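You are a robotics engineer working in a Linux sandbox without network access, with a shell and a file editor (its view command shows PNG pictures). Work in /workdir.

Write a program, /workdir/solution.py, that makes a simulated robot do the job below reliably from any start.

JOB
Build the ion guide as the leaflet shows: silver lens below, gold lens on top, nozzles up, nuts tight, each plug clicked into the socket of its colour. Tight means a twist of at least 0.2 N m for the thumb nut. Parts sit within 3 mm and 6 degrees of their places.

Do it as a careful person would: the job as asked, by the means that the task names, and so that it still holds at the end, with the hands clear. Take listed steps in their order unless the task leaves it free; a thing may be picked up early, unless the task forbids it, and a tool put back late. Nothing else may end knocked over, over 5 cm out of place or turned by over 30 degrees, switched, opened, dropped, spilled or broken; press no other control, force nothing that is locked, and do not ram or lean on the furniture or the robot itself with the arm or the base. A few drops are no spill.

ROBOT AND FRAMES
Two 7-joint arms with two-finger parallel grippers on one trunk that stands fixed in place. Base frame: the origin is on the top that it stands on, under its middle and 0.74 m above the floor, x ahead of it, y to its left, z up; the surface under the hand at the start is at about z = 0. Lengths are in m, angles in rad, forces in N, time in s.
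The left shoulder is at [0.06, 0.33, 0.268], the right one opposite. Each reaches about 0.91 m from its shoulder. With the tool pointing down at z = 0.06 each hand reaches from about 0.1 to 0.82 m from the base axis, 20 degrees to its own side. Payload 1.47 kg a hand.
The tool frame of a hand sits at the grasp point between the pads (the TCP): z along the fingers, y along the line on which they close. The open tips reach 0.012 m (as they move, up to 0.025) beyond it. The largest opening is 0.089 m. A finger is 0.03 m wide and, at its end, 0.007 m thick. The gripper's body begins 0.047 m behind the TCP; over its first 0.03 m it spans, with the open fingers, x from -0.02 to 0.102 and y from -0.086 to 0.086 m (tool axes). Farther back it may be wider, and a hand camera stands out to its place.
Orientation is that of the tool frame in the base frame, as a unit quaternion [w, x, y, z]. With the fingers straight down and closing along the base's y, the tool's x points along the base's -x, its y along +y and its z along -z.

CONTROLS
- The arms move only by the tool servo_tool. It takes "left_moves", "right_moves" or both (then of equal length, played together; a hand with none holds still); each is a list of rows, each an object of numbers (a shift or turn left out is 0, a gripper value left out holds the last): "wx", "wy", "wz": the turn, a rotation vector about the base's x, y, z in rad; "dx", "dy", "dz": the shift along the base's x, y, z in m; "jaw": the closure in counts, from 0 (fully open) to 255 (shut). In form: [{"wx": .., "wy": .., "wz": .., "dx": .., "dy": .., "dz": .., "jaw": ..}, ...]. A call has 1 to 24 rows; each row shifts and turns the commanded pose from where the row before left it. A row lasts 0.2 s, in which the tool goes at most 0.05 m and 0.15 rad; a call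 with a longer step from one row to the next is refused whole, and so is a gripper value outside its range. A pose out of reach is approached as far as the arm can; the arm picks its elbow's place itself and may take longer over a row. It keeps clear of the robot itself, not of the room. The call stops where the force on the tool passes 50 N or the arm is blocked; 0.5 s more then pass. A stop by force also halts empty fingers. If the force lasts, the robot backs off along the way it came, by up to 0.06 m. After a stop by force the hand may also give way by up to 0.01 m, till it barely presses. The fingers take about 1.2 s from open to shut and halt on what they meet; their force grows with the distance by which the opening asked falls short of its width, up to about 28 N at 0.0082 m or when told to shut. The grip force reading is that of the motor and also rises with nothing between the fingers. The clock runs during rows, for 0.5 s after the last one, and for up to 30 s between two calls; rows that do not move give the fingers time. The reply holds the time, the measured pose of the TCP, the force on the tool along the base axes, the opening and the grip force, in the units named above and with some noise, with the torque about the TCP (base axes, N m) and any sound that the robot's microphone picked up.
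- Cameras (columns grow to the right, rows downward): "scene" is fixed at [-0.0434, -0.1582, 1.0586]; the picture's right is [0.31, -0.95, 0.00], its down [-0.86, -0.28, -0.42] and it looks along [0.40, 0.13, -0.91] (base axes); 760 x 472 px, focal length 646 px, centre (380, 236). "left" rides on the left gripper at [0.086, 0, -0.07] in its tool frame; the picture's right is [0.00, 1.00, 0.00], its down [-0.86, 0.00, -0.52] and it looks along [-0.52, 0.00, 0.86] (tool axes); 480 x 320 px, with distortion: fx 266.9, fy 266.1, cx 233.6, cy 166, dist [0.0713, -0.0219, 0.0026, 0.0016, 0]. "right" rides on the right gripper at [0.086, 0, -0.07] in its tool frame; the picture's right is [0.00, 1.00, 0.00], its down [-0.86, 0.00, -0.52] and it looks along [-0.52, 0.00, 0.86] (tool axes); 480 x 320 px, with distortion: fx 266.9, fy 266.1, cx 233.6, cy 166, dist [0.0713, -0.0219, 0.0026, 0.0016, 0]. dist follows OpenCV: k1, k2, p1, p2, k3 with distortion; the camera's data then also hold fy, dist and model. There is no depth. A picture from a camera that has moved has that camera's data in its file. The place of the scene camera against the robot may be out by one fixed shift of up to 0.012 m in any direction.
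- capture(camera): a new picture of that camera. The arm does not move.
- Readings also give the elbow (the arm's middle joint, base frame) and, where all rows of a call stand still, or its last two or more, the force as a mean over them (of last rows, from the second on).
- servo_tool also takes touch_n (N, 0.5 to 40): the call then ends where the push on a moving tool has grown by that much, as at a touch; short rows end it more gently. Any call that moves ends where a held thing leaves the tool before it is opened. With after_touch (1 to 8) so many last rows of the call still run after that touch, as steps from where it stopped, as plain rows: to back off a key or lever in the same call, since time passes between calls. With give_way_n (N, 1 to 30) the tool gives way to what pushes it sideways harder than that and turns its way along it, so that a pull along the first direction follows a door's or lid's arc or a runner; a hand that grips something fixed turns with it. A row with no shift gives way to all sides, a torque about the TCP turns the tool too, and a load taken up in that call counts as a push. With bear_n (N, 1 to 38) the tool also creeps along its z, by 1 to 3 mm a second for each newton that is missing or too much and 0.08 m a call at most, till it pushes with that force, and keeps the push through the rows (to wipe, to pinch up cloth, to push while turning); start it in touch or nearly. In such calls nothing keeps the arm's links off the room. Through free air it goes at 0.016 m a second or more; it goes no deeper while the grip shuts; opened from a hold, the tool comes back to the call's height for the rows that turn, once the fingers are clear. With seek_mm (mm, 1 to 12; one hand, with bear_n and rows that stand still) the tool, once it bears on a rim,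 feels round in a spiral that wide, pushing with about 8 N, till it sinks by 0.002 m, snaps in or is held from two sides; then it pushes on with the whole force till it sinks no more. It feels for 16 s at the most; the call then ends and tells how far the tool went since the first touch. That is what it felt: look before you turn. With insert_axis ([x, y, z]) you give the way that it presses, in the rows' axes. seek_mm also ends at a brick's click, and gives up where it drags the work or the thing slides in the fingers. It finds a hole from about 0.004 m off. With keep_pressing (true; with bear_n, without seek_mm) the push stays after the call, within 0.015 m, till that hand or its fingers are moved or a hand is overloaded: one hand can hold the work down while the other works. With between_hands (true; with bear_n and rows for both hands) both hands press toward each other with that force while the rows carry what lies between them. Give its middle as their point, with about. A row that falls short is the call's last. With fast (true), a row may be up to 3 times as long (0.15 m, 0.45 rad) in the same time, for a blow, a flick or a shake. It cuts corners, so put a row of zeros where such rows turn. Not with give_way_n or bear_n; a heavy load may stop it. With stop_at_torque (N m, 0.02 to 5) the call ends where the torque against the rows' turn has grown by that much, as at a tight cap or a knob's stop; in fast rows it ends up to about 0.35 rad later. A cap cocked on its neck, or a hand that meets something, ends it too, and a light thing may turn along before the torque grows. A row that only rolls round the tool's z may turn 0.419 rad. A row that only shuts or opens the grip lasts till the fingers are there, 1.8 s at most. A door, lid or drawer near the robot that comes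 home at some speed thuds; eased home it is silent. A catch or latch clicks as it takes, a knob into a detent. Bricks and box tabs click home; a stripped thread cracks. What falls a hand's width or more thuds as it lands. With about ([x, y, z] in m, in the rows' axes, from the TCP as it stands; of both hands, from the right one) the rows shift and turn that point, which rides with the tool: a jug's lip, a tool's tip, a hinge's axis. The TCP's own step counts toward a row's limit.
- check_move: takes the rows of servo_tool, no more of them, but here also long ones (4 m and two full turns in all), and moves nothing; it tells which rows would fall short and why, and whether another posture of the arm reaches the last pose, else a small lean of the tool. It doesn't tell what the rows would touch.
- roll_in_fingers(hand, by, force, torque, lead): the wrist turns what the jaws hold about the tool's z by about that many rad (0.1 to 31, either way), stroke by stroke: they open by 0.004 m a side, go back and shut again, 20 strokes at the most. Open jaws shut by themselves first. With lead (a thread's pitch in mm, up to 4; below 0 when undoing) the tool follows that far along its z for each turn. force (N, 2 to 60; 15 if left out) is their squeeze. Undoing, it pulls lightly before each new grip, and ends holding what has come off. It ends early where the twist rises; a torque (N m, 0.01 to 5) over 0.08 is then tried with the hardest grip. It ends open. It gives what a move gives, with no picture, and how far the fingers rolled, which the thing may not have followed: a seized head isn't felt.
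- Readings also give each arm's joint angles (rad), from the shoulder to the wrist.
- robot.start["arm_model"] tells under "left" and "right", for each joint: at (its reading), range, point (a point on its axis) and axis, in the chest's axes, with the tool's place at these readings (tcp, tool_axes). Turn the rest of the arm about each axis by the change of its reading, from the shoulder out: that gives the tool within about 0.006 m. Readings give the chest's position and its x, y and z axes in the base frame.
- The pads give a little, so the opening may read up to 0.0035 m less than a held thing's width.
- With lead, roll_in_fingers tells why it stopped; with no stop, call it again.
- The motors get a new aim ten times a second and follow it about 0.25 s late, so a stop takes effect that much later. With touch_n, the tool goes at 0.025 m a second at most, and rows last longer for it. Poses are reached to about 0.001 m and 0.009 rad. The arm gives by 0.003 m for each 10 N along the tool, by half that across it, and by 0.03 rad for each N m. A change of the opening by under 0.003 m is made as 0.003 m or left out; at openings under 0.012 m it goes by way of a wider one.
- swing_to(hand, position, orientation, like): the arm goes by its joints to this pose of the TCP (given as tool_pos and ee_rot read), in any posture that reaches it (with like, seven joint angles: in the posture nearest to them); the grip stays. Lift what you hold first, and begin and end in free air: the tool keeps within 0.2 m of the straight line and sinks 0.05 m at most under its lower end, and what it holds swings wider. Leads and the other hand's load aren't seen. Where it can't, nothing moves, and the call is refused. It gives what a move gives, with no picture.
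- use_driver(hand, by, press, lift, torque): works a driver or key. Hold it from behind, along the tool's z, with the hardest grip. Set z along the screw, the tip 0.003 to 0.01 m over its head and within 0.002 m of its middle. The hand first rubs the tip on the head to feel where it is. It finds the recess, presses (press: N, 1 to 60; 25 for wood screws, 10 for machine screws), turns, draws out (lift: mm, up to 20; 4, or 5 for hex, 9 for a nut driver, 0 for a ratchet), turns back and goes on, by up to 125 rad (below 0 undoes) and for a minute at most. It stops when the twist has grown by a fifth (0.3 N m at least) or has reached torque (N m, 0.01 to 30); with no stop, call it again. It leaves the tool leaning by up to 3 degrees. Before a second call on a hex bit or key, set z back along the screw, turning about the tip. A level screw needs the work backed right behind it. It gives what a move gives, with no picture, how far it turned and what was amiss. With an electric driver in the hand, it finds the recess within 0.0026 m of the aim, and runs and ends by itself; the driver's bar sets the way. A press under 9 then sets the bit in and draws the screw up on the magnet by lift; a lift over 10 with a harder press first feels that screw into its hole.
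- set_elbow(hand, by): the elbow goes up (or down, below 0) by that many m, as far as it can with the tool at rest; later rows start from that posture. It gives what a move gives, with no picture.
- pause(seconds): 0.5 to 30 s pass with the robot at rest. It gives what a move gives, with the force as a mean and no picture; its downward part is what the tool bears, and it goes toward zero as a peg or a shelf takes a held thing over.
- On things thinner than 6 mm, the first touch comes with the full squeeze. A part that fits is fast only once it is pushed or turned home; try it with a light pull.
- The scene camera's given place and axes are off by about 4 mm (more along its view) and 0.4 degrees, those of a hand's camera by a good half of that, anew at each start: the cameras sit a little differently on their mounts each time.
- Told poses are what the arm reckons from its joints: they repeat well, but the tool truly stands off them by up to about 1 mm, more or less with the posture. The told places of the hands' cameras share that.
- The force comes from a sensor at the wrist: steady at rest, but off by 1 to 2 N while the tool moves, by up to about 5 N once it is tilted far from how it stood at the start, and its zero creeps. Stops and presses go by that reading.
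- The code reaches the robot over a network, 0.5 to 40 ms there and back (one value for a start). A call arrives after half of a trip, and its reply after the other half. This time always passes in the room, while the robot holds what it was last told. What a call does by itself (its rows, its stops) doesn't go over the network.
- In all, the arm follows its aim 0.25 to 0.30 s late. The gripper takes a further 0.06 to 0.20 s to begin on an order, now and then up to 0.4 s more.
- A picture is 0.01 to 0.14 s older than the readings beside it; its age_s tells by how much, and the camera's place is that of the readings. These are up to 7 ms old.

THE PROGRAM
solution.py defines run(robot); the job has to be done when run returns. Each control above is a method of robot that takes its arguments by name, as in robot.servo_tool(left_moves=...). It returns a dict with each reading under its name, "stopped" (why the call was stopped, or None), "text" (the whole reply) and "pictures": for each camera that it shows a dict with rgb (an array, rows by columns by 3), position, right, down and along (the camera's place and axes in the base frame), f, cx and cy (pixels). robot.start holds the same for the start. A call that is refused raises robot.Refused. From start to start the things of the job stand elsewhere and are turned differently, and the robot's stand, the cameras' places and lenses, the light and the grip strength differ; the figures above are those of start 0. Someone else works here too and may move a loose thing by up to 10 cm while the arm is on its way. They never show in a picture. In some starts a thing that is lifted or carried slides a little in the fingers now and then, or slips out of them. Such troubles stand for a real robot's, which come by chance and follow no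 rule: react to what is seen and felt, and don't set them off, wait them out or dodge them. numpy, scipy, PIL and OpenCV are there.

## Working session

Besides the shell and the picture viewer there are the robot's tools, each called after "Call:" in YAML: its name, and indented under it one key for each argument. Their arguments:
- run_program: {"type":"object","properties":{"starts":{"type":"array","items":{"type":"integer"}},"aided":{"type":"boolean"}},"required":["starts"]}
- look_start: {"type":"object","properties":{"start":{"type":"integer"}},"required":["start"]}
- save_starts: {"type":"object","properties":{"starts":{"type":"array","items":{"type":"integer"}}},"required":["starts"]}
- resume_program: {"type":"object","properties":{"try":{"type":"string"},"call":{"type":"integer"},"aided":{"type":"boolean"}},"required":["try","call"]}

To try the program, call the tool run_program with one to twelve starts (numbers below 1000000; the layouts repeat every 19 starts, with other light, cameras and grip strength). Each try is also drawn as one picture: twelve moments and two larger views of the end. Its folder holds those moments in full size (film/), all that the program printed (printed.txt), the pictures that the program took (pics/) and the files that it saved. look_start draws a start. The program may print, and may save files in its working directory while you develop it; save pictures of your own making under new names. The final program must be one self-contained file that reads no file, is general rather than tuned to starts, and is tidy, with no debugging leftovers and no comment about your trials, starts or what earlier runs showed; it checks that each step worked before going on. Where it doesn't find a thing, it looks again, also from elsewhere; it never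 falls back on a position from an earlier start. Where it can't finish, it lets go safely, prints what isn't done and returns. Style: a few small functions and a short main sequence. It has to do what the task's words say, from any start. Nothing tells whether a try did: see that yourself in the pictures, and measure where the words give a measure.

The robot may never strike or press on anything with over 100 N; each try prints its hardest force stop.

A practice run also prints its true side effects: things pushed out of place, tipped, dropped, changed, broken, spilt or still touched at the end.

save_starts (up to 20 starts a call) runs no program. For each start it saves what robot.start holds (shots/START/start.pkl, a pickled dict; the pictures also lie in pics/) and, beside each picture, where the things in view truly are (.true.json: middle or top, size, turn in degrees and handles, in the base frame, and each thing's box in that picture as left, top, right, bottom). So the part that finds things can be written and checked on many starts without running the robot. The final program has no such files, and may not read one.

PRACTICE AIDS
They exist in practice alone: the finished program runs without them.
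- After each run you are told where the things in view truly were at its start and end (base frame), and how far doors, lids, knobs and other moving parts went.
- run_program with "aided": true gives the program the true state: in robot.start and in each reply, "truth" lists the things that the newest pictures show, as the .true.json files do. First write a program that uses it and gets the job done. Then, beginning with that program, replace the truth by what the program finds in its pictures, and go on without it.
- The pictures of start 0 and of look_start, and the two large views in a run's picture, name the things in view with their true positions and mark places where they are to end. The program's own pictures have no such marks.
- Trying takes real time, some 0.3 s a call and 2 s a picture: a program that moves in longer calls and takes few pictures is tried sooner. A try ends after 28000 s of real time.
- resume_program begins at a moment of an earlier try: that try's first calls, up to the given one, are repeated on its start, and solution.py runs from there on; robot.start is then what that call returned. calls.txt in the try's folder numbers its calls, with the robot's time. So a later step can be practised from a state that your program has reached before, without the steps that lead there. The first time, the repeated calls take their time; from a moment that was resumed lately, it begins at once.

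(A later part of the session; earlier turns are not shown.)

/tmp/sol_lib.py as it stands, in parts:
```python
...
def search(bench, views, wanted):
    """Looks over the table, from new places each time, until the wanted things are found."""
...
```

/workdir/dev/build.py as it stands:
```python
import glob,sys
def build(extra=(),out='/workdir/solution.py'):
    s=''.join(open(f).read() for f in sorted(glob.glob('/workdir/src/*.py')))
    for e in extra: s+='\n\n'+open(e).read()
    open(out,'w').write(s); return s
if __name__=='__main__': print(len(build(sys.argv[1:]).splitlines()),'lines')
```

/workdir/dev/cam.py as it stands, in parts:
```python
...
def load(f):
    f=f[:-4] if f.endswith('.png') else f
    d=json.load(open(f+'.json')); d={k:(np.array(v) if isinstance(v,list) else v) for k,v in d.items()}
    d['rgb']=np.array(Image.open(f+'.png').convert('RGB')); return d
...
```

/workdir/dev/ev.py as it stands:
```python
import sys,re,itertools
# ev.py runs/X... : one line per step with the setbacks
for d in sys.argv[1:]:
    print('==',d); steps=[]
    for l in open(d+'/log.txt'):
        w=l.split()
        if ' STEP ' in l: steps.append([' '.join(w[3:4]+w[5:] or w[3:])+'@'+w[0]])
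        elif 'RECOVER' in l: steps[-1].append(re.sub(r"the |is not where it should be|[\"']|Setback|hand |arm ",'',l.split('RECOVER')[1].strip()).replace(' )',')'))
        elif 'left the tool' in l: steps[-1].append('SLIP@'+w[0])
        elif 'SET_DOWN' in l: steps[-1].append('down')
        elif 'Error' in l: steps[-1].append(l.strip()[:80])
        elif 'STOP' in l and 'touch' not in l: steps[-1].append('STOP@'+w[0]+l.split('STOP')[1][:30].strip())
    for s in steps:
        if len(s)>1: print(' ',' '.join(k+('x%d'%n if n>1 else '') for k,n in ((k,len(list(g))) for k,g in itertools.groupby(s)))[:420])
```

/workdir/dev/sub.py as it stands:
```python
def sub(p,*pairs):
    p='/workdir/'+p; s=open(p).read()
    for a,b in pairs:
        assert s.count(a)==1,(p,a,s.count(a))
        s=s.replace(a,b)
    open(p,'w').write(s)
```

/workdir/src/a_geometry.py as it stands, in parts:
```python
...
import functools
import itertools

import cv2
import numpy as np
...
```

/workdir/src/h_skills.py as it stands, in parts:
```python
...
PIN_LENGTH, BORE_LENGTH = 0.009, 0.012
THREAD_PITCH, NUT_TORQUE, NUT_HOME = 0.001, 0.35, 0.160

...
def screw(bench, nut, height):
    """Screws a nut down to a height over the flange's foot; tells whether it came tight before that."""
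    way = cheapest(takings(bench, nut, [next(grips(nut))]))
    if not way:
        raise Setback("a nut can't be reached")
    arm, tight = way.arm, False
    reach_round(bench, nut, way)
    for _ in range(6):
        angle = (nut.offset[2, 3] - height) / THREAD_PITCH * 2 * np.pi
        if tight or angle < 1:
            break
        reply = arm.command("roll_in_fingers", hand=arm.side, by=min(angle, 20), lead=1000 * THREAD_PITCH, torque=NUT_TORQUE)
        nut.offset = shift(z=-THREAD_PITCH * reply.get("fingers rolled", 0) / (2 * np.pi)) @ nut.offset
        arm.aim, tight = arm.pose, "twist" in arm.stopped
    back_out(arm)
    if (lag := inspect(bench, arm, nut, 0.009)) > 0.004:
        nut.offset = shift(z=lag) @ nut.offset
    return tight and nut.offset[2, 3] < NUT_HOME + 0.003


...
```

```bash
cd /workdir && for s in 58 61; do awk '/STEP 16 /,0' runs/023_start$s/log.txt | grep "roll_" | sed 's/np.float64//; s/, .lead.*->/ ->/; s/ F \[.*w 0.0[0-9]*//; s/the twist at the wrist rose to the torque asked for/TIGHT/' | cut -c1-150; echo; done; python - <<'E'
import pickle
R=pickle.load(open('/workdir/runs/023_start61/rec.pkl','rb')); v=R['views'][max(R['views'])]
for t in v['truth']:
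    if 'nut' in t['name'] or 'exit' in t['name']: print(t)
E
```

```text
759 1011    . roll_ l   {'by': 20 -> [287.1  35.  193.7]  {'fingers rolled': 18.5, 'strokes': 7}
760 1074    . roll_ l   {'by': (15.940459440389944) -> [287.2  34.8 190.8]  {'fingers rolled': 15.708, 'strokes': 6}
774 1155    . roll_ r   {'by': 20 -> [277.8 -54.8 193.2]  {'fingers rolled': 19.199, 'strokes': 7}
775 1217    . roll_ r   {'by': (15.127171270598433) -> [277.9 -54.5 191.5]  {'fingers rolled': 15.132, 'strokes': 6}
789 1262    . roll_ l   {'by': (8.124145326928017) -> [287.7  34.8 189.6] it turns too hard, or the strokes slip, at about 0.24 N m {'fingers rolled':
790 1288    . roll_ l   {'by': (2.8881453269279898) -> [287.3  34.6 189.2]  {'fingers rolled': 2.897, 'strokes': 3}
804 1330    . roll_ r   {'by': (7.780763712027512) -> [277.5 -54.5 190.1] TIGHT {'fingers rolled': 3.526, 'strokes': 4}
818 1358    . roll_ l   {'by': (3.8847935174139194) -> [287.2  35.3 189.6] TIGHT {'fingers rolled': 0.017, 'strokes': 2}
832 1388    . roll_ r   {'by': (8.015472517166959) -> [277.9 -54.8 189.9] TIGHT {'fingers rolled': 0.367, 'strokes': 2}

650 899    . roll_ r   {'by': 20 -> [331.6 -68.7 193.9]  {'fingers rolled': 18.5, 'strokes': 7}
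651 960    . roll_ r   {'by': (15.94372563348084) -> [331.5 -69.3 190.8]  {'fingers rolled': 15.952, 'strokes': 6}
664 1038    . roll_ r   {'by': 20 -> [ 305.  -155.5  194.3]  {'fingers rolled': 19.373, 'strokes': 7}
665 1099    . roll_ r   {'by': (15.025366446521737) -> [ 304.7 -155.2  190. ]  {'fingers rolled': 15.027, 'strokes': 6}
678 1148    . roll_ r   {'by': (8.000988831425916) -> [331.1 -69.  189.6] TIGHT {'fingers rolled': 5.184, 'strokes': 5}
691 1188    . roll_ r   {'by': (8.081232479954142) -> [ 305.6 -155.5  189.5] TIGHT {'fingers rolled': 4.084, 'strokes': 4}

{'name': 'exit lens', 'centre': [0.318, -0.112, 0.161], 'size': [0.114, 0.05, 0.012], 'yaw': -107.0, 'tilt': 0, 'foot_top_z': [0.155, 0.167]}
{'name': 'thumb nut', 'centre': [0.331, -0.069, 0.169], 'size': [0.027, 0.027, 0.02], 'yaw': 129.0, 'tilt': 0, 'foot_top_z': [0.159, 0.179]}
{'name': 'thumb nut', 'centre': [0.305, -0.155, 0.17], 'size': [0.027, 0.027, 0.02], 'yaw': 104.0, 'tilt': 0, 'foot_top_z': [0.16, 0.18]}
```

```bash
cd /workdir && python - <<'E'
exec(open('/workdir/dev/sub.py').read())
sub('src/h_skills.py',('''        arm.aim, tight = arm.pose, "twist" in arm.stopped
''','''        slip = re.search(r"at about ([0-9.]+) N m", arm.stopped)
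        arm.aim, tight = arm.pose, float(slip[1]) > LEAST_TORQUE if slip else "twist" in arm.stopped
'''),("THREAD_PITCH, NUT_TORQUE, NUT_HOME = 0.001, 0.35, 0.160","THREAD_PITCH, NUT_HOME, NUT_TORQUE, LEAST_TORQUE = 0.001, 0.160, 0.35, 0.26"))
sub('src/a_geometry.py',("import itertools\n","import itertools\nimport re\n"))
E
python dev/build.py dev/hooks.py && cp -r src old/src_026 && python -c "import solution"
```

```text
1583 lines
```

Call:
run_program:
  starts: [62,63,64,65,66,67,68,69,70,71,72,92]
  aided: true

```text
start 62: the program ran to its end; ended at 1292 s after 747 calls; force stops 0; side effects: none; picture: runs/026_start62/film.png
truly, at the start (base frame, m): guide flange middle [0.341, -0.126, 0.089], turned 78.0 degrees; entrance lens middle [0.249, 0.14, 0.021], turned -96.0 degrees; exit lens middle [0.328, 0.131, 0.021], turned -96.0 degrees; rod yoke middle [0.026, 0.127, 0.005], turned 108.0 degrees; rod yoke middle [0.121, -0.085, 0.005], turned 59.0 degrees; lens spacer middle [0.216, 0.238, 0.006], turned -171.0 degrees; lens spacer middle [0.24, 0.005, 0.006], turned 99.0 degrees; lens spacer middle [0.408, 0.196, 0.006], turned 22.0 degrees; pole rod middle [0.375, -0.247, 0.057], turned -91.0 degrees; pole rod middle [0.374, -0.293, 0.057], turned -91.0 degrees; pole rod middle [0.373, -0.339, 0.057], turned -91.0 degrees; pole rod middle [0.372, -0.385, 0.057], turned -91.0 degrees; thumb nut middle [0.388, -0.545, 0.01], turned -74.0 degrees; thumb nut middle [0.074, -0.237, 0.01], turned 87.0 degrees; red shorting plug middle [0.344, -0.447, 0.007], turned -84.0 degrees; blue shorting plug middle [0.412, -0.455, 0.007], turned -51.0 degrees
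truly, at the end (base frame, m): guide flange middle [0.343, -0.125, 0.089], turned 75.0 degrees; entrance lens middle [0.343, -0.125, 0.024], turned -105.0 degrees; exit lens middle [0.344, -0.125, 0.161], turned -105.0 degrees; rod yoke middle [0.343, -0.125, 0.139], turned -105.0 degrees; rod yoke middle [0.343, -0.125, 0.039], turned -105.0 degrees; lens spacer middle [0.355, -0.082, 0.15], turned 167.0 degrees; lens spacer middle [0.331, -0.168, 0.028], turned 56.0 degrees; lens spacer middle [0.331, -0.168, 0.149], turned -45.0 degrees; pole rod middle [0.336, -0.112, 0.089], turned -45.0 degrees; pole rod middle [0.356, -0.117, 0.089], turned -31.0 degrees; pole rod middle [0.33, -0.132, 0.089], turned -105.0 degrees; pole rod middle [0.351, -0.138, 0.089], turned -45.0 degrees; thumb nut middle [0.355, -0.081, 0.17], turned 76.0 degrees; thumb nut middle [0.332, -0.168, 0.169], turned -157.0 degrees; red shorting plug middle [0.383, -0.162, 0.036], turned 43.0 degrees; blue shorting plug middle [0.396, -0.112, 0.036], turned 47.0 degrees

start 63: the program ran to its end; ended at 1402 s after 783 calls; force stops 0; side effects: none; picture: runs/026_start63/film.png
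truly, at the start (base frame, m): guide flange middle [0.258, 0.083, 0.089], turned 146.0 degrees; entrance lens middle [0.345, 0.282, 0.021], turned -89.0 degrees; exit lens middle [0.425, 0.283, 0.021], turned -89.0 degrees; rod yoke middle [0.073, 0.121, 0.005], turned -74.0 degrees; rod yoke middle [0.132, -0.136, 0.005], turned 113.0 degrees; lens spacer middle [-0.003, 0.205, 0.006], turned 68.0 degrees; lens spacer middle [0.302, 0.507, 0.006], turned 54.0 degrees; lens spacer middle [0.225, 0.457, 0.006], turned -52.0 degrees; lens spacer middle [0.131, 0.245, 0.006], turned 162.0 degrees; pole rod middle [0.383, -0.068, 0.057], turned -77.0 degrees; pole rod middle [0.393, -0.113, 0.057], turned -77.0 degrees; pole rod middle [0.404, -0.158, 0.057], turned -77.0 degrees; pole rod middle [0.414, -0.203, 0.057], turned -77.0 degrees; thumb nut middle [0.479, -0.167, 0.01], turned -119.0 degrees; thumb nut middle [0.366, -0.359, 0.01], turned -94.0 degrees; red shorting plug middle [0.173, -0.293, 0.007], turned -14.0 degrees
truly, at the end (base frame, m): guide flange middle [0.258, 0.083, 0.089], turned 145.0 degrees; entrance lens middle [0.258, 0.083, 0.024], turned -35.0 degrees; exit lens middle [0.258, 0.083, 0.161], turned -35.0 degrees; rod yoke middle [0.258, 0.083, 0.139], turned -35.0 degrees; rod yoke middle [0.258, 0.083, 0.039], turned -35.0 degrees; lens spacer middle [0.294, 0.057, 0.028], turned 110.0 degrees; pole rod middle [0.273, 0.086, 0.089], turned -65.0 degrees; pole rod middle [0.261, 0.068, 0.089], turned -140.0 degrees; pole rod middle [0.256, 0.098, 0.089], turned -50.0 degrees; pole rod middle [0.243, 0.081, 0.089], turned 10.0 degrees; thumb nut middle [0.295, 0.057, 0.169], turned 43.0 degrees; thumb nut middle [0.221, 0.109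, 0.17], turned 46.0 degrees; red shorting plug middle [0.306, 0.107, 0.036], turned 3.0 degrees; blue shorting plug middle [0.264, 0.137, 0.036], turned -20.0 degrees; lens rest middle [0.385, 0.283, 0.008], turned -89.0 degrees

start 64: the program ran to its end; ended at 1537 s after 917 calls; force stops 0; side effects: none; picture: runs/026_start64/film.png
truly, at the start (base frame, m): guide flange middle [0.274, 0.094, 0.089], turned 94.0 degrees; entrance lens middle [0.331, 0.292, 0.021], turned -87.0 degrees; exit lens middle [0.41, 0.296, 0.021], turned -87.0 degrees; rod yoke middle [0.275, 0.515, 0.005], turned -59.0 degrees; rod yoke middle [0.271, -0.039, 0.005], turned 158.0 degrees; lens spacer middle [0.375, 0.404, 0.006], turned 92.0 degrees; lens spacer middle [0.169, 0.228, 0.006], turned 119.0 degrees; lens spacer middle [0.206, 0.328, 0.006], turned 15.0 degrees; pole rod middle [0.396, -0.059, 0.057], turned -97.0 degrees; pole rod middle [0.391, -0.105, 0.057], turned -97.0 degrees; pole rod middle [0.385, -0.151, 0.057], turned -97.0 degrees; pole rod middle [0.379, -0.196, 0.057], turned -97.0 degrees; thumb nut middle [0.4, -0.28, 0.01], turned 40.0 degrees; thumb nut middle [0.288, -0.363, 0.01], turned -151.0 degrees; red shorting plug middle [0.09, 0.098, 0.007], turned -109.0 degrees; blue shorting plug middle [0.201, -0.16, 0.007], turned -68.0 degrees
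truly, at the end (base frame, m): guide flange middle [0.274, 0.094, 0.089], turned 94.0 degrees; entrance lens middle [0.273, 0.094, 0.024], turned -87.0 degrees; exit lens middle [0.275, 0.094, 0.161], turned -87.0 degrees; rod yoke middle [0.274, 0.095, 0.039], turned 93.0 degrees; rod yoke middle [0.274, 0.095, 0.139], turned 94.0 degrees; lens spacer middle [0.277, 0.049, 0.028], turned 169.0 degrees; pole rod middle [0.263, 0.105, 0.089], turned -132.0 degrees; pole rod middle [0.284, 0.106, 0.089], turned -42.0 degrees; pole rod middle [0.264, 0.083, 0.089], turned 55.0 degrees; pole rod middle [0.286, 0.085, 0.089], turned -58.0 degrees; thumb nut middle [0.271, 0.139, 0.17], turned 110.0 degrees; thumb nut middle [0.277, 0.049, 0.169], turned 66.0 degrees; red shorting plug middle [0.323, 0.071, 0.036], turned -10.0 degrees; blue shorting plug middle [0.32, 0.123, 0.036], turned -41.0 degrees; lens rest middle [0.371, 0.294, 0.008], turned -87.0 degrees

start 65: the program ran to its end; ended at 1382 s after 845 calls; force stops 0; side effects: none; picture: runs/026_start65/film.png
truly, at the start (base frame, m): guide flange middle [0.338, 0.071, 0.089], turned -14.0 degrees; entrance lens middle [0.325, 0.272, 0.021], turned -109.0 degrees; exit lens middle [0.401, 0.247, 0.021], turned -109.0 degrees; rod yoke middle [0.095, 0.142, 0.005], turned -177.0 degrees; rod yoke middle [0.099, -0.036, 0.005], turned 82.0 degrees; lens spacer middle [0.177, 0.318, 0.006], turned -96.0 degrees; lens spacer middle [0.209, 0.109, 0.006], turned -100.0 degrees; lens spacer middle [0.28, 0.452, 0.006], turned 132.0 degrees; lens spacer middle [0.226, 0.373, 0.006], turned -83.0 degrees; pole rod middle [0.362, -0.08, 0.057], turned -75.0 degrees; pole rod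 middle [0.375, -0.125, 0.057], turned -75.0 degrees; pole rod middle [0.387, -0.169, 0.057], turned -75.0 degrees; pole rod middle [0.399, -0.213, 0.057], turned -75.0 degrees; thumb nut middle [0.262, -0.089, 0.01], turned 179.0 degrees; red shorting plug middle [0.184, -0.019, 0.007], turned 119.0 degrees; blue shorting plug middle [0.223, 0.033, 0.007], turned 35.0 degrees
truly, at the end (base frame, m): guide flange middle [0.338, 0.071, 0.089], turned -15.0 degrees; entrance lens middle [0.338, 0.071, 0.024], turned 165.0 degrees; exit lens middle [0.338, 0.071, 0.161], turned 165.0 degrees; rod yoke middle [0.338, 0.071, 0.139], turned 165.0 degrees; rod yoke middle [0.338, 0.071, 0.039], turned 165.0 degrees; lens spacer middle [0.381, 0.059, 0.15], turned 119.0 degrees; pole rod middle [0.325, 0.063, 0.089], turned -61.0 degrees; pole rod middle [0.33, 0.085, 0.089], turned -120.0 degrees; pole rod middle [0.345, 0.059, 0.089], turned -30.0 degrees; pole rod middle [0.351, 0.079, 0.089], turned -85.0 degrees; thumb nut middle [0.294, 0.083, 0.169], turned -58.0 degrees; thumb nut middle [0.381, 0.06, 0.17], turned 171.0 degrees; red shorting plug middle [0.3, 0.032, 0.036], turned -137.0 degrees; blue shorting plug middle [0.35, 0.018, 0.036], turned -149.0 degrees; lens rest middle [0.363, 0.26, 0.008], turned -109.0 degrees

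start 66: the program ran to its end; ended at 1351 s after 821 calls; force stops 0; side effects: none; picture: runs/026_start66/film.png
truly, at the start (base frame, m): guide flange middle [0.289, 0.014, 0.089], turned -86.0 degrees; entrance lens middle [0.33, 0.185, 0.021], turned -90.0 degrees; exit lens middle [0.41, 0.185, 0.021], turned -90.0 degrees; rod yoke middle [0.427, -0.049, 0.005], turned 73.0 degrees; rod yoke middle [0.127, -0.448, 0.005], turned -76.0 degrees; lens spacer middle [0.111, 0.098, 0.006], turned -80.0 degrees; lens spacer middle [0.163, 0.185, 0.006], turned 97.0 degrees; lens spacer middle [0.484, 0.314, 0.006], turned 150.0 degrees; lens spacer middle [0.234, 0.189, 0.006], turned -95.0 degrees; pole rod middle [0.365, -0.197, 0.057], turned -89.0 degrees; pole rod middle [0.366, -0.243, 0.057], turned -89.0 degrees; pole rod middle [0.366, -0.289, 0.057], turned -89.0 degrees; pole rod middle [0.367, -0.335, 0.057], turned -89.0 degrees; thumb nut middle [0.429, -0.169, 0.01], turned 161.0 degrees; thumb nut middle [0.145, -0.119, 0.01], turned 163.0 degrees; red shorting plug middle [0.56, -0.269, 0.007], turned 112.0 degrees
truly, at the end (base frame, m): guide flange middle [0.289, 0.015, 0.089], turned -86.0 degrees; entrance lens middle [0.289, 0.015, 0.024], turned 94.0 degrees; exit lens middle [0.289, 0.015, 0.161], turned -87.0 degrees; rod yoke middle [0.289, 0.014, 0.039], turned 94.0 degrees; rod yoke middle [0.288, 0.015, 0.139], turned -86.0 degrees; lens spacer middle [0.291, -0.03, 0.15], turned 64.0 degrees; lens spacer middle [0.292, -0.03, 0.028], turned 78.0 degrees; pole rod middle [0.3, 0.005, 0.089], turned -41.0 degrees; pole rod middle [0.279, 0.003, 0.089], turned -11.0 degrees; pole rod middle [0.299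, 0.026, 0.089], turned -86.0 degrees; pole rod middle [0.277, 0.024, 0.089], turned -26.0 degrees; thumb nut middle [0.286, 0.059, 0.169], turned 18.0 degrees; thumb nut middle [0.292, -0.03, 0.169], turned 128.0 degrees; red shorting plug middle [0.239, 0.037, 0.036], turned 153.0 degrees; blue shorting plug middle [0.243, -0.015, 0.036], turned -101.0 degrees; plug stand middle [0.295, -0.315, 0.007], turned -90.0 degrees

start 67: the program ran to its end; ended at 995 s after 677 calls; force stops 0; side effects: none; picture: runs/026_start67/film.png
truly, at the start (base frame, m): guide flange middle [0.301, -0.092, 0.089], turned -92.0 degrees; entrance lens middle [0.286, 0.08, 0.021], turned -87.0 degrees; exit lens middle [0.366, 0.085, 0.021], turned -87.0 degrees; rod yoke middle [0.215, -0.242, 0.005], turned 83.0 degrees; lens spacer middle [0.133, 0.032, 0.006], turned -2.0 degrees; lens spacer middle [0.376, 0.219, 0.006], turned -101.0 degrees; lens spacer middle [0.147, -0.206, 0.006], turned -118.0 degrees; pole rod middle [0.404, -0.252, 0.057], turned -92.0 degrees; pole rod middle [0.403, -0.298, 0.057], turned -92.0 degrees; pole rod middle [0.401, -0.344, 0.057], turned -92.0 degrees; pole rod middle [0.4, -0.39, 0.057], turned -92.0 degrees; thumb nut middle [0.474, -0.373, 0.01], turned 150.0 degrees; thumb nut middle [0.368, -0.479, 0.01], turned -121.0 degrees; red shorting plug middle [0.293, -0.232, 0.007], turned 100.0 degrees; blue shorting plug middle [0.445, -0.165, 0.007], turned 32.0 degrees; ion guide leaflet middle [0.59, -0.128, 0.133], turned -90.0 degrees
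truly, at the end (base frame, m): guide flange middle [0.301, -0.092, 0.089], turned -92.0 degrees; entrance lens middle [0.302, -0.092, 0.024], turned -92.0 degrees; exit lens middle [0.366, 0.085, 0.021], turned -87.0 degrees; rod yoke middle [0.17, 0.287, 0.005], turned 67.0 degrees; rod yoke middle [0.301, -0.092, 0.039], turned 88.0 degrees; lens spacer middle [0.299, -0.137, 0.028], turned -86.0 degrees; lens spacer middle [0.133, 0.032, 0.006], turned -2.0 degrees; lens spacer middle [0.147, -0.206, 0.006], turned -118.0 degrees; pole rod middle [0.291, -0.081, 0.089], turned -32.0 degrees; pole rod middle [0.312, -0.081, 0.089], turned -17.0 degrees; pole rod middle [0.29, -0.102, 0.089], turned -92.0 degrees; pole rod middle [0.312, -0.103, 0.089], turned -32.0 degrees; thumb nut middle [0.474, -0.373, 0.01], turned 150.0 degrees; thumb nut middle [0.368, -0.479, 0.01], turned -121.0 degrees; red shorting plug middle [0.254, -0.064, 0.036], turned 117.0 degrees; blue shorting plug middle [0.252, -0.116, 0.036], turned 87.0 degrees
Not finished: no yoke can be reached. Not mounted: gold lens, yoke, nut, nut, spacer, spacer. The nuts are not both tight.

start 68: the program ran to its end; ended at 1400 s after 811 calls; force stops 0; side effects: none; picture: runs/026_start68/film.png
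truly, at the start (base frame, m): guide flange middle [0.243, 0.049, 0.089], turned -6.0 degrees; entrance lens middle [0.334, 0.252, 0.021], turned -111.0 degrees; exit lens middle [0.409, 0.224, 0.021], turned -111.0 degrees; rod yoke middle [0.095, 0.194, 0.005], turned -82.0 degrees; rod yoke middle [0.103, -0.156, 0.005], turned -98.0 degrees; lens spacer middle [0.351, 0.363, 0.006], turned 77.0 degrees; lens spacer middle [0.239, 0.287, 0.006], turned -51.0 degrees; lens spacer middle [0.464, 0.432, 0.006], turned 108.0 degrees; lens spacer middle [0.221, 0.378, 0.006], turned -174.0 degrees; pole rod middle [0.403, -0.025, 0.057], turned -98.0 degrees; pole rod middle [0.397, -0.071, 0.057], turned -98.0 degrees; pole rod middle [0.39, -0.116, 0.057], turned -98.0 degrees; pole rod middle [0.383, -0.162, 0.057], turned -98.0 degrees; thumb nut middle [0.095, -0.001, 0.01], turned 168.0 degrees; thumb nut middle [0.271, -0.373, 0.01], turned 20.0 degrees; red shorting plug middle [0.51, -0.19, 0.007], turned -153.0 degrees
truly, at the end (base frame, m): guide flange middle [0.244, 0.05, 0.089], turned -5.0 degrees; entrance lens middle [0.244, 0.051, 0.024], turned 175.0 degrees; exit lens middle [0.244, 0.05, 0.161], turned 175.0 degrees; rod yoke middle [0.244, 0.05, 0.039], turned 175.0 degrees; rod yoke middle [0.244, 0.05, 0.139], turned 175.0 degrees; pole rod middle [0.232, 0.041, 0.089], turned -50.0 degrees; pole rod middle [0.234, 0.062, 0.089], turned -141.0 degrees; pole rod middle [0.254, 0.039, 0.089], turned -50.0 degrees; pole rod middle [0.256, 0.06, 0.089], turned -111.0 degrees; thumb nut middle [0.199, 0.055, 0.169], turned 170.0 degrees; thumb nut middle [0.289, 0.046, 0.17], turned -105.0 degrees; red shorting plug middle [0.214, 0.005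, 0.036], turned 173.0 degrees; blue shorting plug middle [0.265, 0.0, 0.036], turned -66.0 degrees

start 69: the program ran to its end; ended at 800 s after 630 calls; force stops 0; side effects: none; picture: runs/026_start69/film.png
truly, at the start (base frame, m): guide flange middle [0.306, -0.089, 0.089], turned -175.0 degrees; entrance lens middle [0.278, 0.102, 0.021], turned -85.0 degrees; exit lens middle [0.358, 0.109, 0.021], turned -85.0 degrees; rod yoke middle [0.148, -0.048, 0.005], turned 178.0 degrees; rod yoke middle [0.225, -0.274, 0.005], turned -118.0 degrees; lens spacer middle [0.172, 0.089, 0.006], turned 67.0 degrees; lens spacer middle [0.266, 0.298, 0.006], turned 90.0 degrees; lens spacer middle [0.507, 0.189, 0.006], turned 165.0 degrees; lens spacer middle [0.095, 0.073, 0.006], turned 73.0 degrees; pole rod middle [0.402, -0.219, 0.057], turned -73.0 degrees; pole rod middle [0.415, -0.264, 0.057], turned -73.0 degrees; pole rod middle [0.428, -0.308, 0.057], turned -73.0 degrees; pole rod middle [0.442, -0.352, 0.057], turned -73.0 degrees; thumb nut middle [0.191, -0.157, 0.01], turned 144.0 degrees; thumb nut middle [0.442, -0.465, 0.01], turned 179.0 degrees; red shorting plug middle [0.341, -0.296, 0.007], turned 38.0 degrees
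truly, at the end (base frame, m): guide flange middle [0.306, -0.089, 0.089], turned -175.0 degrees; entrance lens middle [0.305, -0.089, 0.024], turned -175.0 degrees; exit lens middle [0.358, 0.109, 0.021], turned -85.0 degrees; rod yoke middle [0.306, -0.089, 0.039], turned 5.0 degrees; rod yoke middle [0.225, -0.274, 0.005], turned -118.0 degrees; lens spacer middle [0.172, 0.089, 0.006], turned 67.0 degrees; lens spacer middle [0.507, 0.189, 0.006], turned 165.0 degrees; pole rod middle [0.402, -0.219, 0.057], turned -73.0 degrees; pole rod middle [0.391, -0.283, 0.057], turned -74.0 degrees; pole rod middle [0.317, -0.098, 0.089], turned 20.0 degrees; pole rod middle [0.315, -0.077, 0.089], turned -55.0 degrees; thumb nut middle [0.191, -0.157, 0.01], turned 144.0 degrees; thumb nut middle [0.442, -0.465, 0.01], turned 179.0 degrees; red shorting plug middle [0.328, -0.039, 0.036], turned 18.0 degrees; blue shorting plug middle [0.276, -0.043, 0.036], turned 163.0 degrees; plug stand middle [0.295, -0.415, 0.007], turned -90.0 degrees
Not finished: no rod can be reached. Not mounted: gold lens, yoke, nut, nut, spacer, spacer, rod, rod. The nuts are not both tight.

start 70: the program ran to its end; ended at 465 s after 335 calls; force stops 0; side effects: none; picture: runs/026_start70/film.png
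truly, at the start (base frame, m): guide flange middle [0.218, 0.094, 0.089], turned 165.0 degrees; entrance lens middle [0.331, 0.317, 0.021], turned -101.0 degrees; exit lens middle [0.409, 0.302, 0.021], turned -101.0 degrees; rod yoke middle [0.128, -0.078, 0.005], turned 18.0 degrees; lens spacer middle [0.109, 0.246, 0.006], turned 60.0 degrees; lens spacer middle [0.392, 0.529, 0.006], turned -33.0 degrees; lens spacer middle [0.419, 0.119, 0.006], turned 74.0 degrees; lens spacer middle [0.255, 0.377, 0.006], turned -166.0 degrees; pole rod middle [0.398, -0.104, 0.057], turned -99.0 degrees; pole rod middle [0.391, -0.15, 0.057], turned -99.0 degrees; pole rod middle [0.384, -0.195, 0.057], turned -99.0 degrees; pole rod middle [0.378, -0.241, 0.057], turned -99.0 degrees; thumb nut middle [0.374, 0.083, 0.01], turned 103.0 degrees; thumb nut middle [0.127, -0.191, 0.01], turned 21.0 degrees; red shorting plug middle [0.281, -0.093, 0.007], turned 159.0 degrees; blue shorting plug middle [0.242, -0.191, 0.007], turned 158.0 degrees
truly, at the end (base frame, m): guide flange middle [0.218, 0.094, 0.089], turned 165.0 degrees; entrance lens middle [0.219, 0.093, 0.172], turned 164.0 degrees; exit lens middle [0.409, 0.302, 0.021], turned -101.0 degrees; rod yoke middle [0.232, 0.507, 0.005], turned -119.0 degrees; rod yoke middle [0.128, -0.078, 0.005], turned 18.0 degrees; lens spacer middle [0.109, 0.246, 0.006], turned 60.0 degrees; lens spacer middle [0.392, 0.529, 0.006], turned -33.0 degrees; lens spacer middle [0.419, 0.119, 0.006], turned 74.0 degrees; lens spacer middle [0.255, 0.377, 0.006], turned -166.0 degrees; pole rod middle [0.398, -0.104, 0.057], turned -99.0 degrees; pole rod middle [0.391, -0.15, 0.057], turned -99.0 degrees; pole rod middle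 [0.384, -0.195, 0.057], turned -99.0 degrees; pole rod middle [0.378, -0.241, 0.057], turned -99.0 degrees; thumb nut middle [0.374, 0.083, 0.01], turned 103.0 degrees; thumb nut middle [0.127, -0.191, 0.01], turned 21.0 degrees; red shorting plug middle [0.256, 0.133, 0.036], turned -11.0 degrees
Not finished: no silver lens can be reached. Not mounted: gold lens, yoke, yoke, silver lens, nut, nut, spacer, spacer, spacer, spacer, rod, rod, rod, rod. The nuts are not both tight.

start 71: the program ran to its end; ended at 2856 s after 766 calls; force stops 0; side effects: none; picture: runs/026_start71/film.png
truly, at the start (base frame, m): guide flange middle [0.341, 0.133, 0.089], turned 12.0 degrees; entrance lens middle [0.27, 0.355, 0.021], turned -100.0 degrees; exit lens middle [0.349, 0.341, 0.021], turned -100.0 degrees; rod yoke middle [0.1, 0.556, 0.005], turned 109.0 degrees; rod yoke middle [0.171, 0.075, 0.005], turned -85.0 degrees; lens spacer middle [-0.001, 0.257, 0.006], turned 7.0 degrees; lens spacer middle [0.19, 0.232, 0.006], turned -36.0 degrees; lens spacer middle [0.223, 0.543, 0.006], turned 42.0 degrees; pole rod middle [0.322, 0.008, 0.057], turned -80.0 degrees; pole rod middle [0.331, -0.037, 0.057], turned -80.0 degrees; pole rod middle [0.339, -0.082, 0.057], turned -80.0 degrees; pole rod middle [0.347, -0.127, 0.057], turned -80.0 degrees; thumb nut middle [0.385, -0.192, 0.01], turned -102.0 degrees; thumb nut middle [0.411, -0.111, 0.01], turned 160.0 degrees; red shorting plug middle [0.11, 0.014, 0.007], turned 88.0 degrees; blue shorting plug middle [0.252, 0.025, 0.007], turned -32.0 degrees
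truly, at the end (base frame, m): guide flange middle [0.341, 0.133, 0.089], turned 12.0 degrees; entrance lens middle [0.27, 0.355, 0.021], turned -100.0 degrees; exit lens middle [0.349, 0.341, 0.021], turned -100.0 degrees; rod yoke middle [0.1, 0.556, 0.005], turned 109.0 degrees; rod yoke middle [0.171, 0.075, 0.005], turned -85.0 degrees; lens spacer middle [-0.001, 0.257, 0.006], turned 7.0 degrees; lens spacer middle [0.19, 0.232, 0.006], turned -36.0 degrees; lens spacer middle [0.223, 0.543, 0.006], turned 42.0 degrees; pole rod middle [0.322, 0.008, 0.057], turned -80.0 degrees; pole rod middle [0.331, -0.037, 0.057], turned -80.0 degrees; pole rod middle [0.339, -0.082, 0.057], turned -80.0 degrees; pole rod middle [0.347, -0.127, 0.057], turned -80.0 degrees; thumb nut middle [0.385, -0.192, 0.01], turned -102.0 degrees; thumb nut middle [0.411, -0.111, 0.01], turned 160.0 degrees; red shorting plug middle [0.318, -0.256, 0.007], turned 30.0 degrees; blue shorting plug middle [0.252, 0.025, 0.007], turned -32.0 degrees
Not finished: too many attempts. Not mounted: gold lens, yoke, yoke, silver lens, nut, nut, spacer, spacer, spacer, spacer, red plug, blue plug, rod, rod, rod, rod. The nuts are not both tight.

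start 72: the program ran to its end; ended at 240 s after 181 calls; force stops 0; side effects: none; picture: runs/026_start72/film.png
truly, at the start (base frame, m): guide flange middle [0.359, -0.111, 0.089], turned 169.0 degrees; entrance lens middle [0.335, 0.094, 0.021], turned -97.0 degrees; exit lens middle [0.415, 0.084, 0.021], turned -97.0 degrees; rod yoke middle [0.228, -0.081, 0.005], turned -89.0 degrees; rod yoke middle [0.127, -0.206, 0.005], turned -155.0 degrees; lens spacer middle [0.103, 0.055, 0.006], turned 136.0 degrees; lens spacer middle [0.192, 0.035, 0.006], turned 104.0 degrees; pole rod middle [0.385, -0.253, 0.057], turned -68.0 degrees; pole rod middle [0.402, -0.296, 0.057], turned -68.0 degrees; pole rod middle [0.419, -0.339, 0.057], turned -68.0 degrees; pole rod middle [0.436, -0.381, 0.057], turned -68.0 degrees; thumb nut middle [0.305, -0.522, 0.01], turned -10.0 degrees; thumb nut middle [0.194, -0.416, 0.01], turned 31.0 degrees; red shorting plug middle [0.553, -0.374, 0.007], turned 11.0 degrees; blue shorting plug middle [0.203, -0.335, 0.007], turned 45.0 degrees; ion guide leaflet middle [0.587, -0.135, 0.133], turned -91.0 degrees
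truly, at the end (base frame, m): guide flange middle [0.359, -0.111, 0.089], turned 169.0 degrees; entrance lens middle [0.335, 0.094, 0.021], turned -97.0 degrees; exit lens middle [0.415, 0.084, 0.021], turned -97.0 degrees; rod yoke middle [0.228, -0.081, 0.005], turned -89.0 degrees; rod yoke middle [0.127, -0.206, 0.005], turned -155.0 degrees; lens spacer middle [0.103, 0.055, 0.006], turned 136.0 degrees; lens spacer middle [0.175, 0.21, 0.006], turned -6.0 degrees; lens spacer middle [0.116, 0.261, 0.006], turned 115.0 degrees; lens spacer middle [0.192, 0.035, 0.006], turned 104.0 degrees; pole rod middle [0.385, -0.253, 0.057], turned -68.0 degrees; pole rod middle [0.402, -0.296, 0.057], turned -68.0 degrees; pole rod middle [0.419, -0.339, 0.057], turned -68.0 degrees; pole rod middle [0.436, -0.381, 0.057], turned -68.0 degrees; thumb nut middle [0.305, -0.522, 0.01], turned -10.0 degrees; thumb nut middle [0.194, -0.416, 0.01], turned 31.0 degrees; red shorting plug middle [0.254, 0.051, 0.007], turned -147.0 degrees
Not finished: no red plug can be reached. Not mounted: gold lens, yoke, yoke, silver lens, nut, nut, spacer, spacer, spacer, spacer, red plug, blue plug, rod, rod, rod, rod. The nuts are not both tight.

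start 92: the program ran to its end; ended at 1243 s after 714 calls; force stops 0; side effects: none; picture: runs/026_start92/film.png
truly, at the start (base frame, m): guide flange middle [0.272, -0.17, 0.089], turned 2.0 degrees; entrance lens middle [0.297, 0.044, 0.021], turned -101.0 degrees; exit lens middle [0.376, 0.028, 0.021], turned -101.0 degrees; rod yoke middle [0.171, 0.157, 0.005], turned -170.0 degrees; rod yoke middle [0.267, -0.549, 0.005], turned -125.0 degrees; lens spacer middle [0.032, 0.252, 0.006], turned 47.0 degrees; lens spacer middle [0.421, -0.154, 0.006], turned -76.0 degrees; lens spacer middle [0.077, 0.162, 0.006], turned 45.0 degrees; pole rod middle [0.417, -0.258, 0.057], turned -101.0 degrees; pole rod middle [0.408, -0.303, 0.057], turned -101.0 degrees; pole rod middle [0.399, -0.348, 0.057], turned -101.0 degrees; pole rod middle [0.39, -0.393, 0.057], turned -101.0 degrees; thumb nut middle [0.189, -0.334, 0.01], turned -39.0 degrees; thumb nut middle [0.303, -0.301, 0.01], turned 100.0 degrees; red shorting plug middle [0.17, -0.283, 0.007], turned -46.0 degrees; blue shorting plug middle [0.45, -0.11, 0.007], turned 93.0 degrees
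truly, at the end (base frame, m): guide flange middle [0.272, -0.17, 0.089], turned 2.0 degrees; entrance lens middle [0.272, -0.17, 0.024], turned -178.0 degrees; exit lens middle [0.273, -0.17, 0.161], turned -178.0 degrees; rod yoke middle [0.273, -0.17, 0.139], turned 2.0 degrees; rod yoke middle [0.273, -0.17, 0.039], turned 2.0 degrees; lens spacer middle [0.227, -0.172, 0.15], turned -173.0 degrees; lens spacer middle [0.318, -0.169, 0.15], turned 71.0 degrees; pole rod middle [0.262, -0.182, 0.089], turned -103.0 degrees; pole rod middle [0.262, -0.161, 0.089], turned -104.0 degrees; pole rod middle [0.283, -0.181, 0.089], turned -13.0 degrees; pole rod middle [0.283, -0.159, 0.089], turned -73.0 degrees; thumb nut middle [0.317, -0.169, 0.17], turned -79.0 degrees; thumb nut middle [0.227, -0.172, 0.169], turned -58.0 degrees; red shorting plug middle [0.248, -0.219, 0.036], turned -57.0 degrees; blue shorting plug middle [0.3, -0.217, 0.036], turned -37.0 degrees; plug stand middle [0.295, -0.415, 0.007], turned -90.0 degrees
```

```bash
cd /workdir; python dev/ev.py runs/026_*
```

```text
== runs/026_start62
  0 red plug@105 down
  1 blue plug@155 down (something is in way of blue plug)
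  5 yoke@325 Blocked(left found no way)
== runs/026_start63
  0 red plug@105 down
  5 yoke@281 Blocked(left cant get down there)
  8 rod@375 Blocked(right did not get through)
  10 yoke@496 down
  12 spacer@578 Blocked(right found no way)x2
== runs/026_start64
  0 red plug@105 Blocked(right cant get down there) down
  4 spacer@242 Blocked(right did not get through)
  6 rod@310 SLIP@321 Missing(rod)
  7 rod@403 (rod does not go in) down Blocked(right did not get through)
== runs/026_start65
  5 yoke@255 Blocked(right found no way)x2 down SLIP@289 Missing(yoke)
  10 yoke@510 Blocked(right found no way)x4 down
  11 spacer@568 Missing(spacer)
== runs/026_start66
  1 blue plug@191 down
  10 yoke@492 Missing(yoke) down
  11 spacer@596 Blocked(right cant get down there)
  15 nut@728 Blocked(left cant get down there)
== runs/026_start67
  1 blue plug@145 Missing(blue plug) down
  10 yoke@546 Blocked(left cant get down there)x2 Missing(yoke) Blocked(no yoke can be reached) Blocked(left cant get down there)x2 Blocked(no yoke can be reached) Blocked(left cant get down there)x2 Blocked(no yoke can be reached) Blocked(left cant get down there)x2 Blocked(no yoke can be reached) Blocked(left cant get down there)x2 Blocked(no yoke can be reached) Blocked(left cant get down there)x2 Blocked(no yoke ca
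== runs/026_start68
  0 red plug@105 Missing(red plug) down
  5 yoke@325 down
  10 yoke@517 down Blocked(left cant get down there)
== runs/026_start69
  0 red plug@105 down
  5 yoke@301 Missing(yoke)
  8 rod@456 (rod does not go in) down Missing(rod) Blocked(no rod can be reached)
== runs/026_start70
  0 red plug@105 Missing(red plug) down
  1 blue plug@204 down
  2 silver lens@269 SLIP@282 Missing(silver lens)
== runs/026_start71
  0 red plug@105 down Missing(red plug) Blocked(left found no way)x2 downx36
== runs/026_start72
  0 red plug@105 down Missing(red plug) Blocked(no red plug can be reached)
== runs/026_start92
  0 red plug@105 Blocked(right cant get down there) down
  1 blue plug@152 down
  10 yoke@461 Blocked(right cant get down there)x2
  11 spacer@498 Blocked(left cant get down there)
```

```bash
cd /workdir; for d in runs/026_* runs/023_start73 runs/024_*; do echo $d $(stat -c %y $d/log.txt | cut -c12-19) $(stat -c %y $d/film.png | cut -c12-19) $(tail -1 $d/log.txt); done; nproc; uptime
```

```text
runs/026_start62 15:41:23 00:00:00 747 1292 END
runs/026_start63 15:44:09 00:00:00 783 1402 END
runs/026_start64 15:49:09 00:00:00 917 1537 END
runs/026_start65 15:41:05 00:00:00 845 1382 END
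runs/026_start66 15:39:15 00:00:00 821 1351 END
runs/026_start67 15:21:56 00:00:00 677 995 END
runs/026_start68 15:42:32 00:00:00 811 1400 END
runs/026_start69 15:14:19 00:00:00 630 800 END
runs/026_start70 15:05:30 00:00:00 335 465 END
runs/026_start71 18:30:13 00:00:00 766 2856 END
runs/026_start72 14:57:44 00:00:00 181 240 END
runs/026_start92 15:40:08 00:00:00 714 1243 END
runs/023_start73 13:34:51 00:00:00 744 1521 END
runs/024_start73 14:32:16 00:00:00 143 1720 END
2
 18:46:19 up 11:55,  0 users,  load average: 0.08, 0.07, 0.27
```

```bash
cd /workdir && ls && wc -l src/* && ls dev && ls runs | tail -30
```

```text
dev
log.txt
old
pics
runs
shots
solution.py
src
start0
  163 src/a_geometry.py
  118 src/b_parts.py
  210 src/c_vision.py
  193 src/d_arm.py
   84 src/e_bench.py
  212 src/f_plan.py
  161 src/g_look.py
  208 src/h_skills.py
  132 src/i_main.py
 1481 total
allplan.sh
base0.py
brief.py
build.py
cam.py
ev.py
evalheld.py
evalplan.py
evalsurvey.py
hooks.py
kin.py
lib.py
m1.png
m2.png
m3.png
mont.py
moved.py
resume.py
sub.py
t1.py
t2.py
x_check.py
x_guard.py
x_near.py
018_start8
019_start0
020_start1
021_start42
021_start43
021_start51
021_start52
021_start53
021_start54
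022_start52
023_start57
023_start58
023_start59
023_start60
023_start61
023_start73
024_start73
025_start73
026_start62
026_start63
026_start64
026_start65
026_start66
026_start67
026_start68
026_start69
026_start70
026_start71
026_start72
026_start92
```

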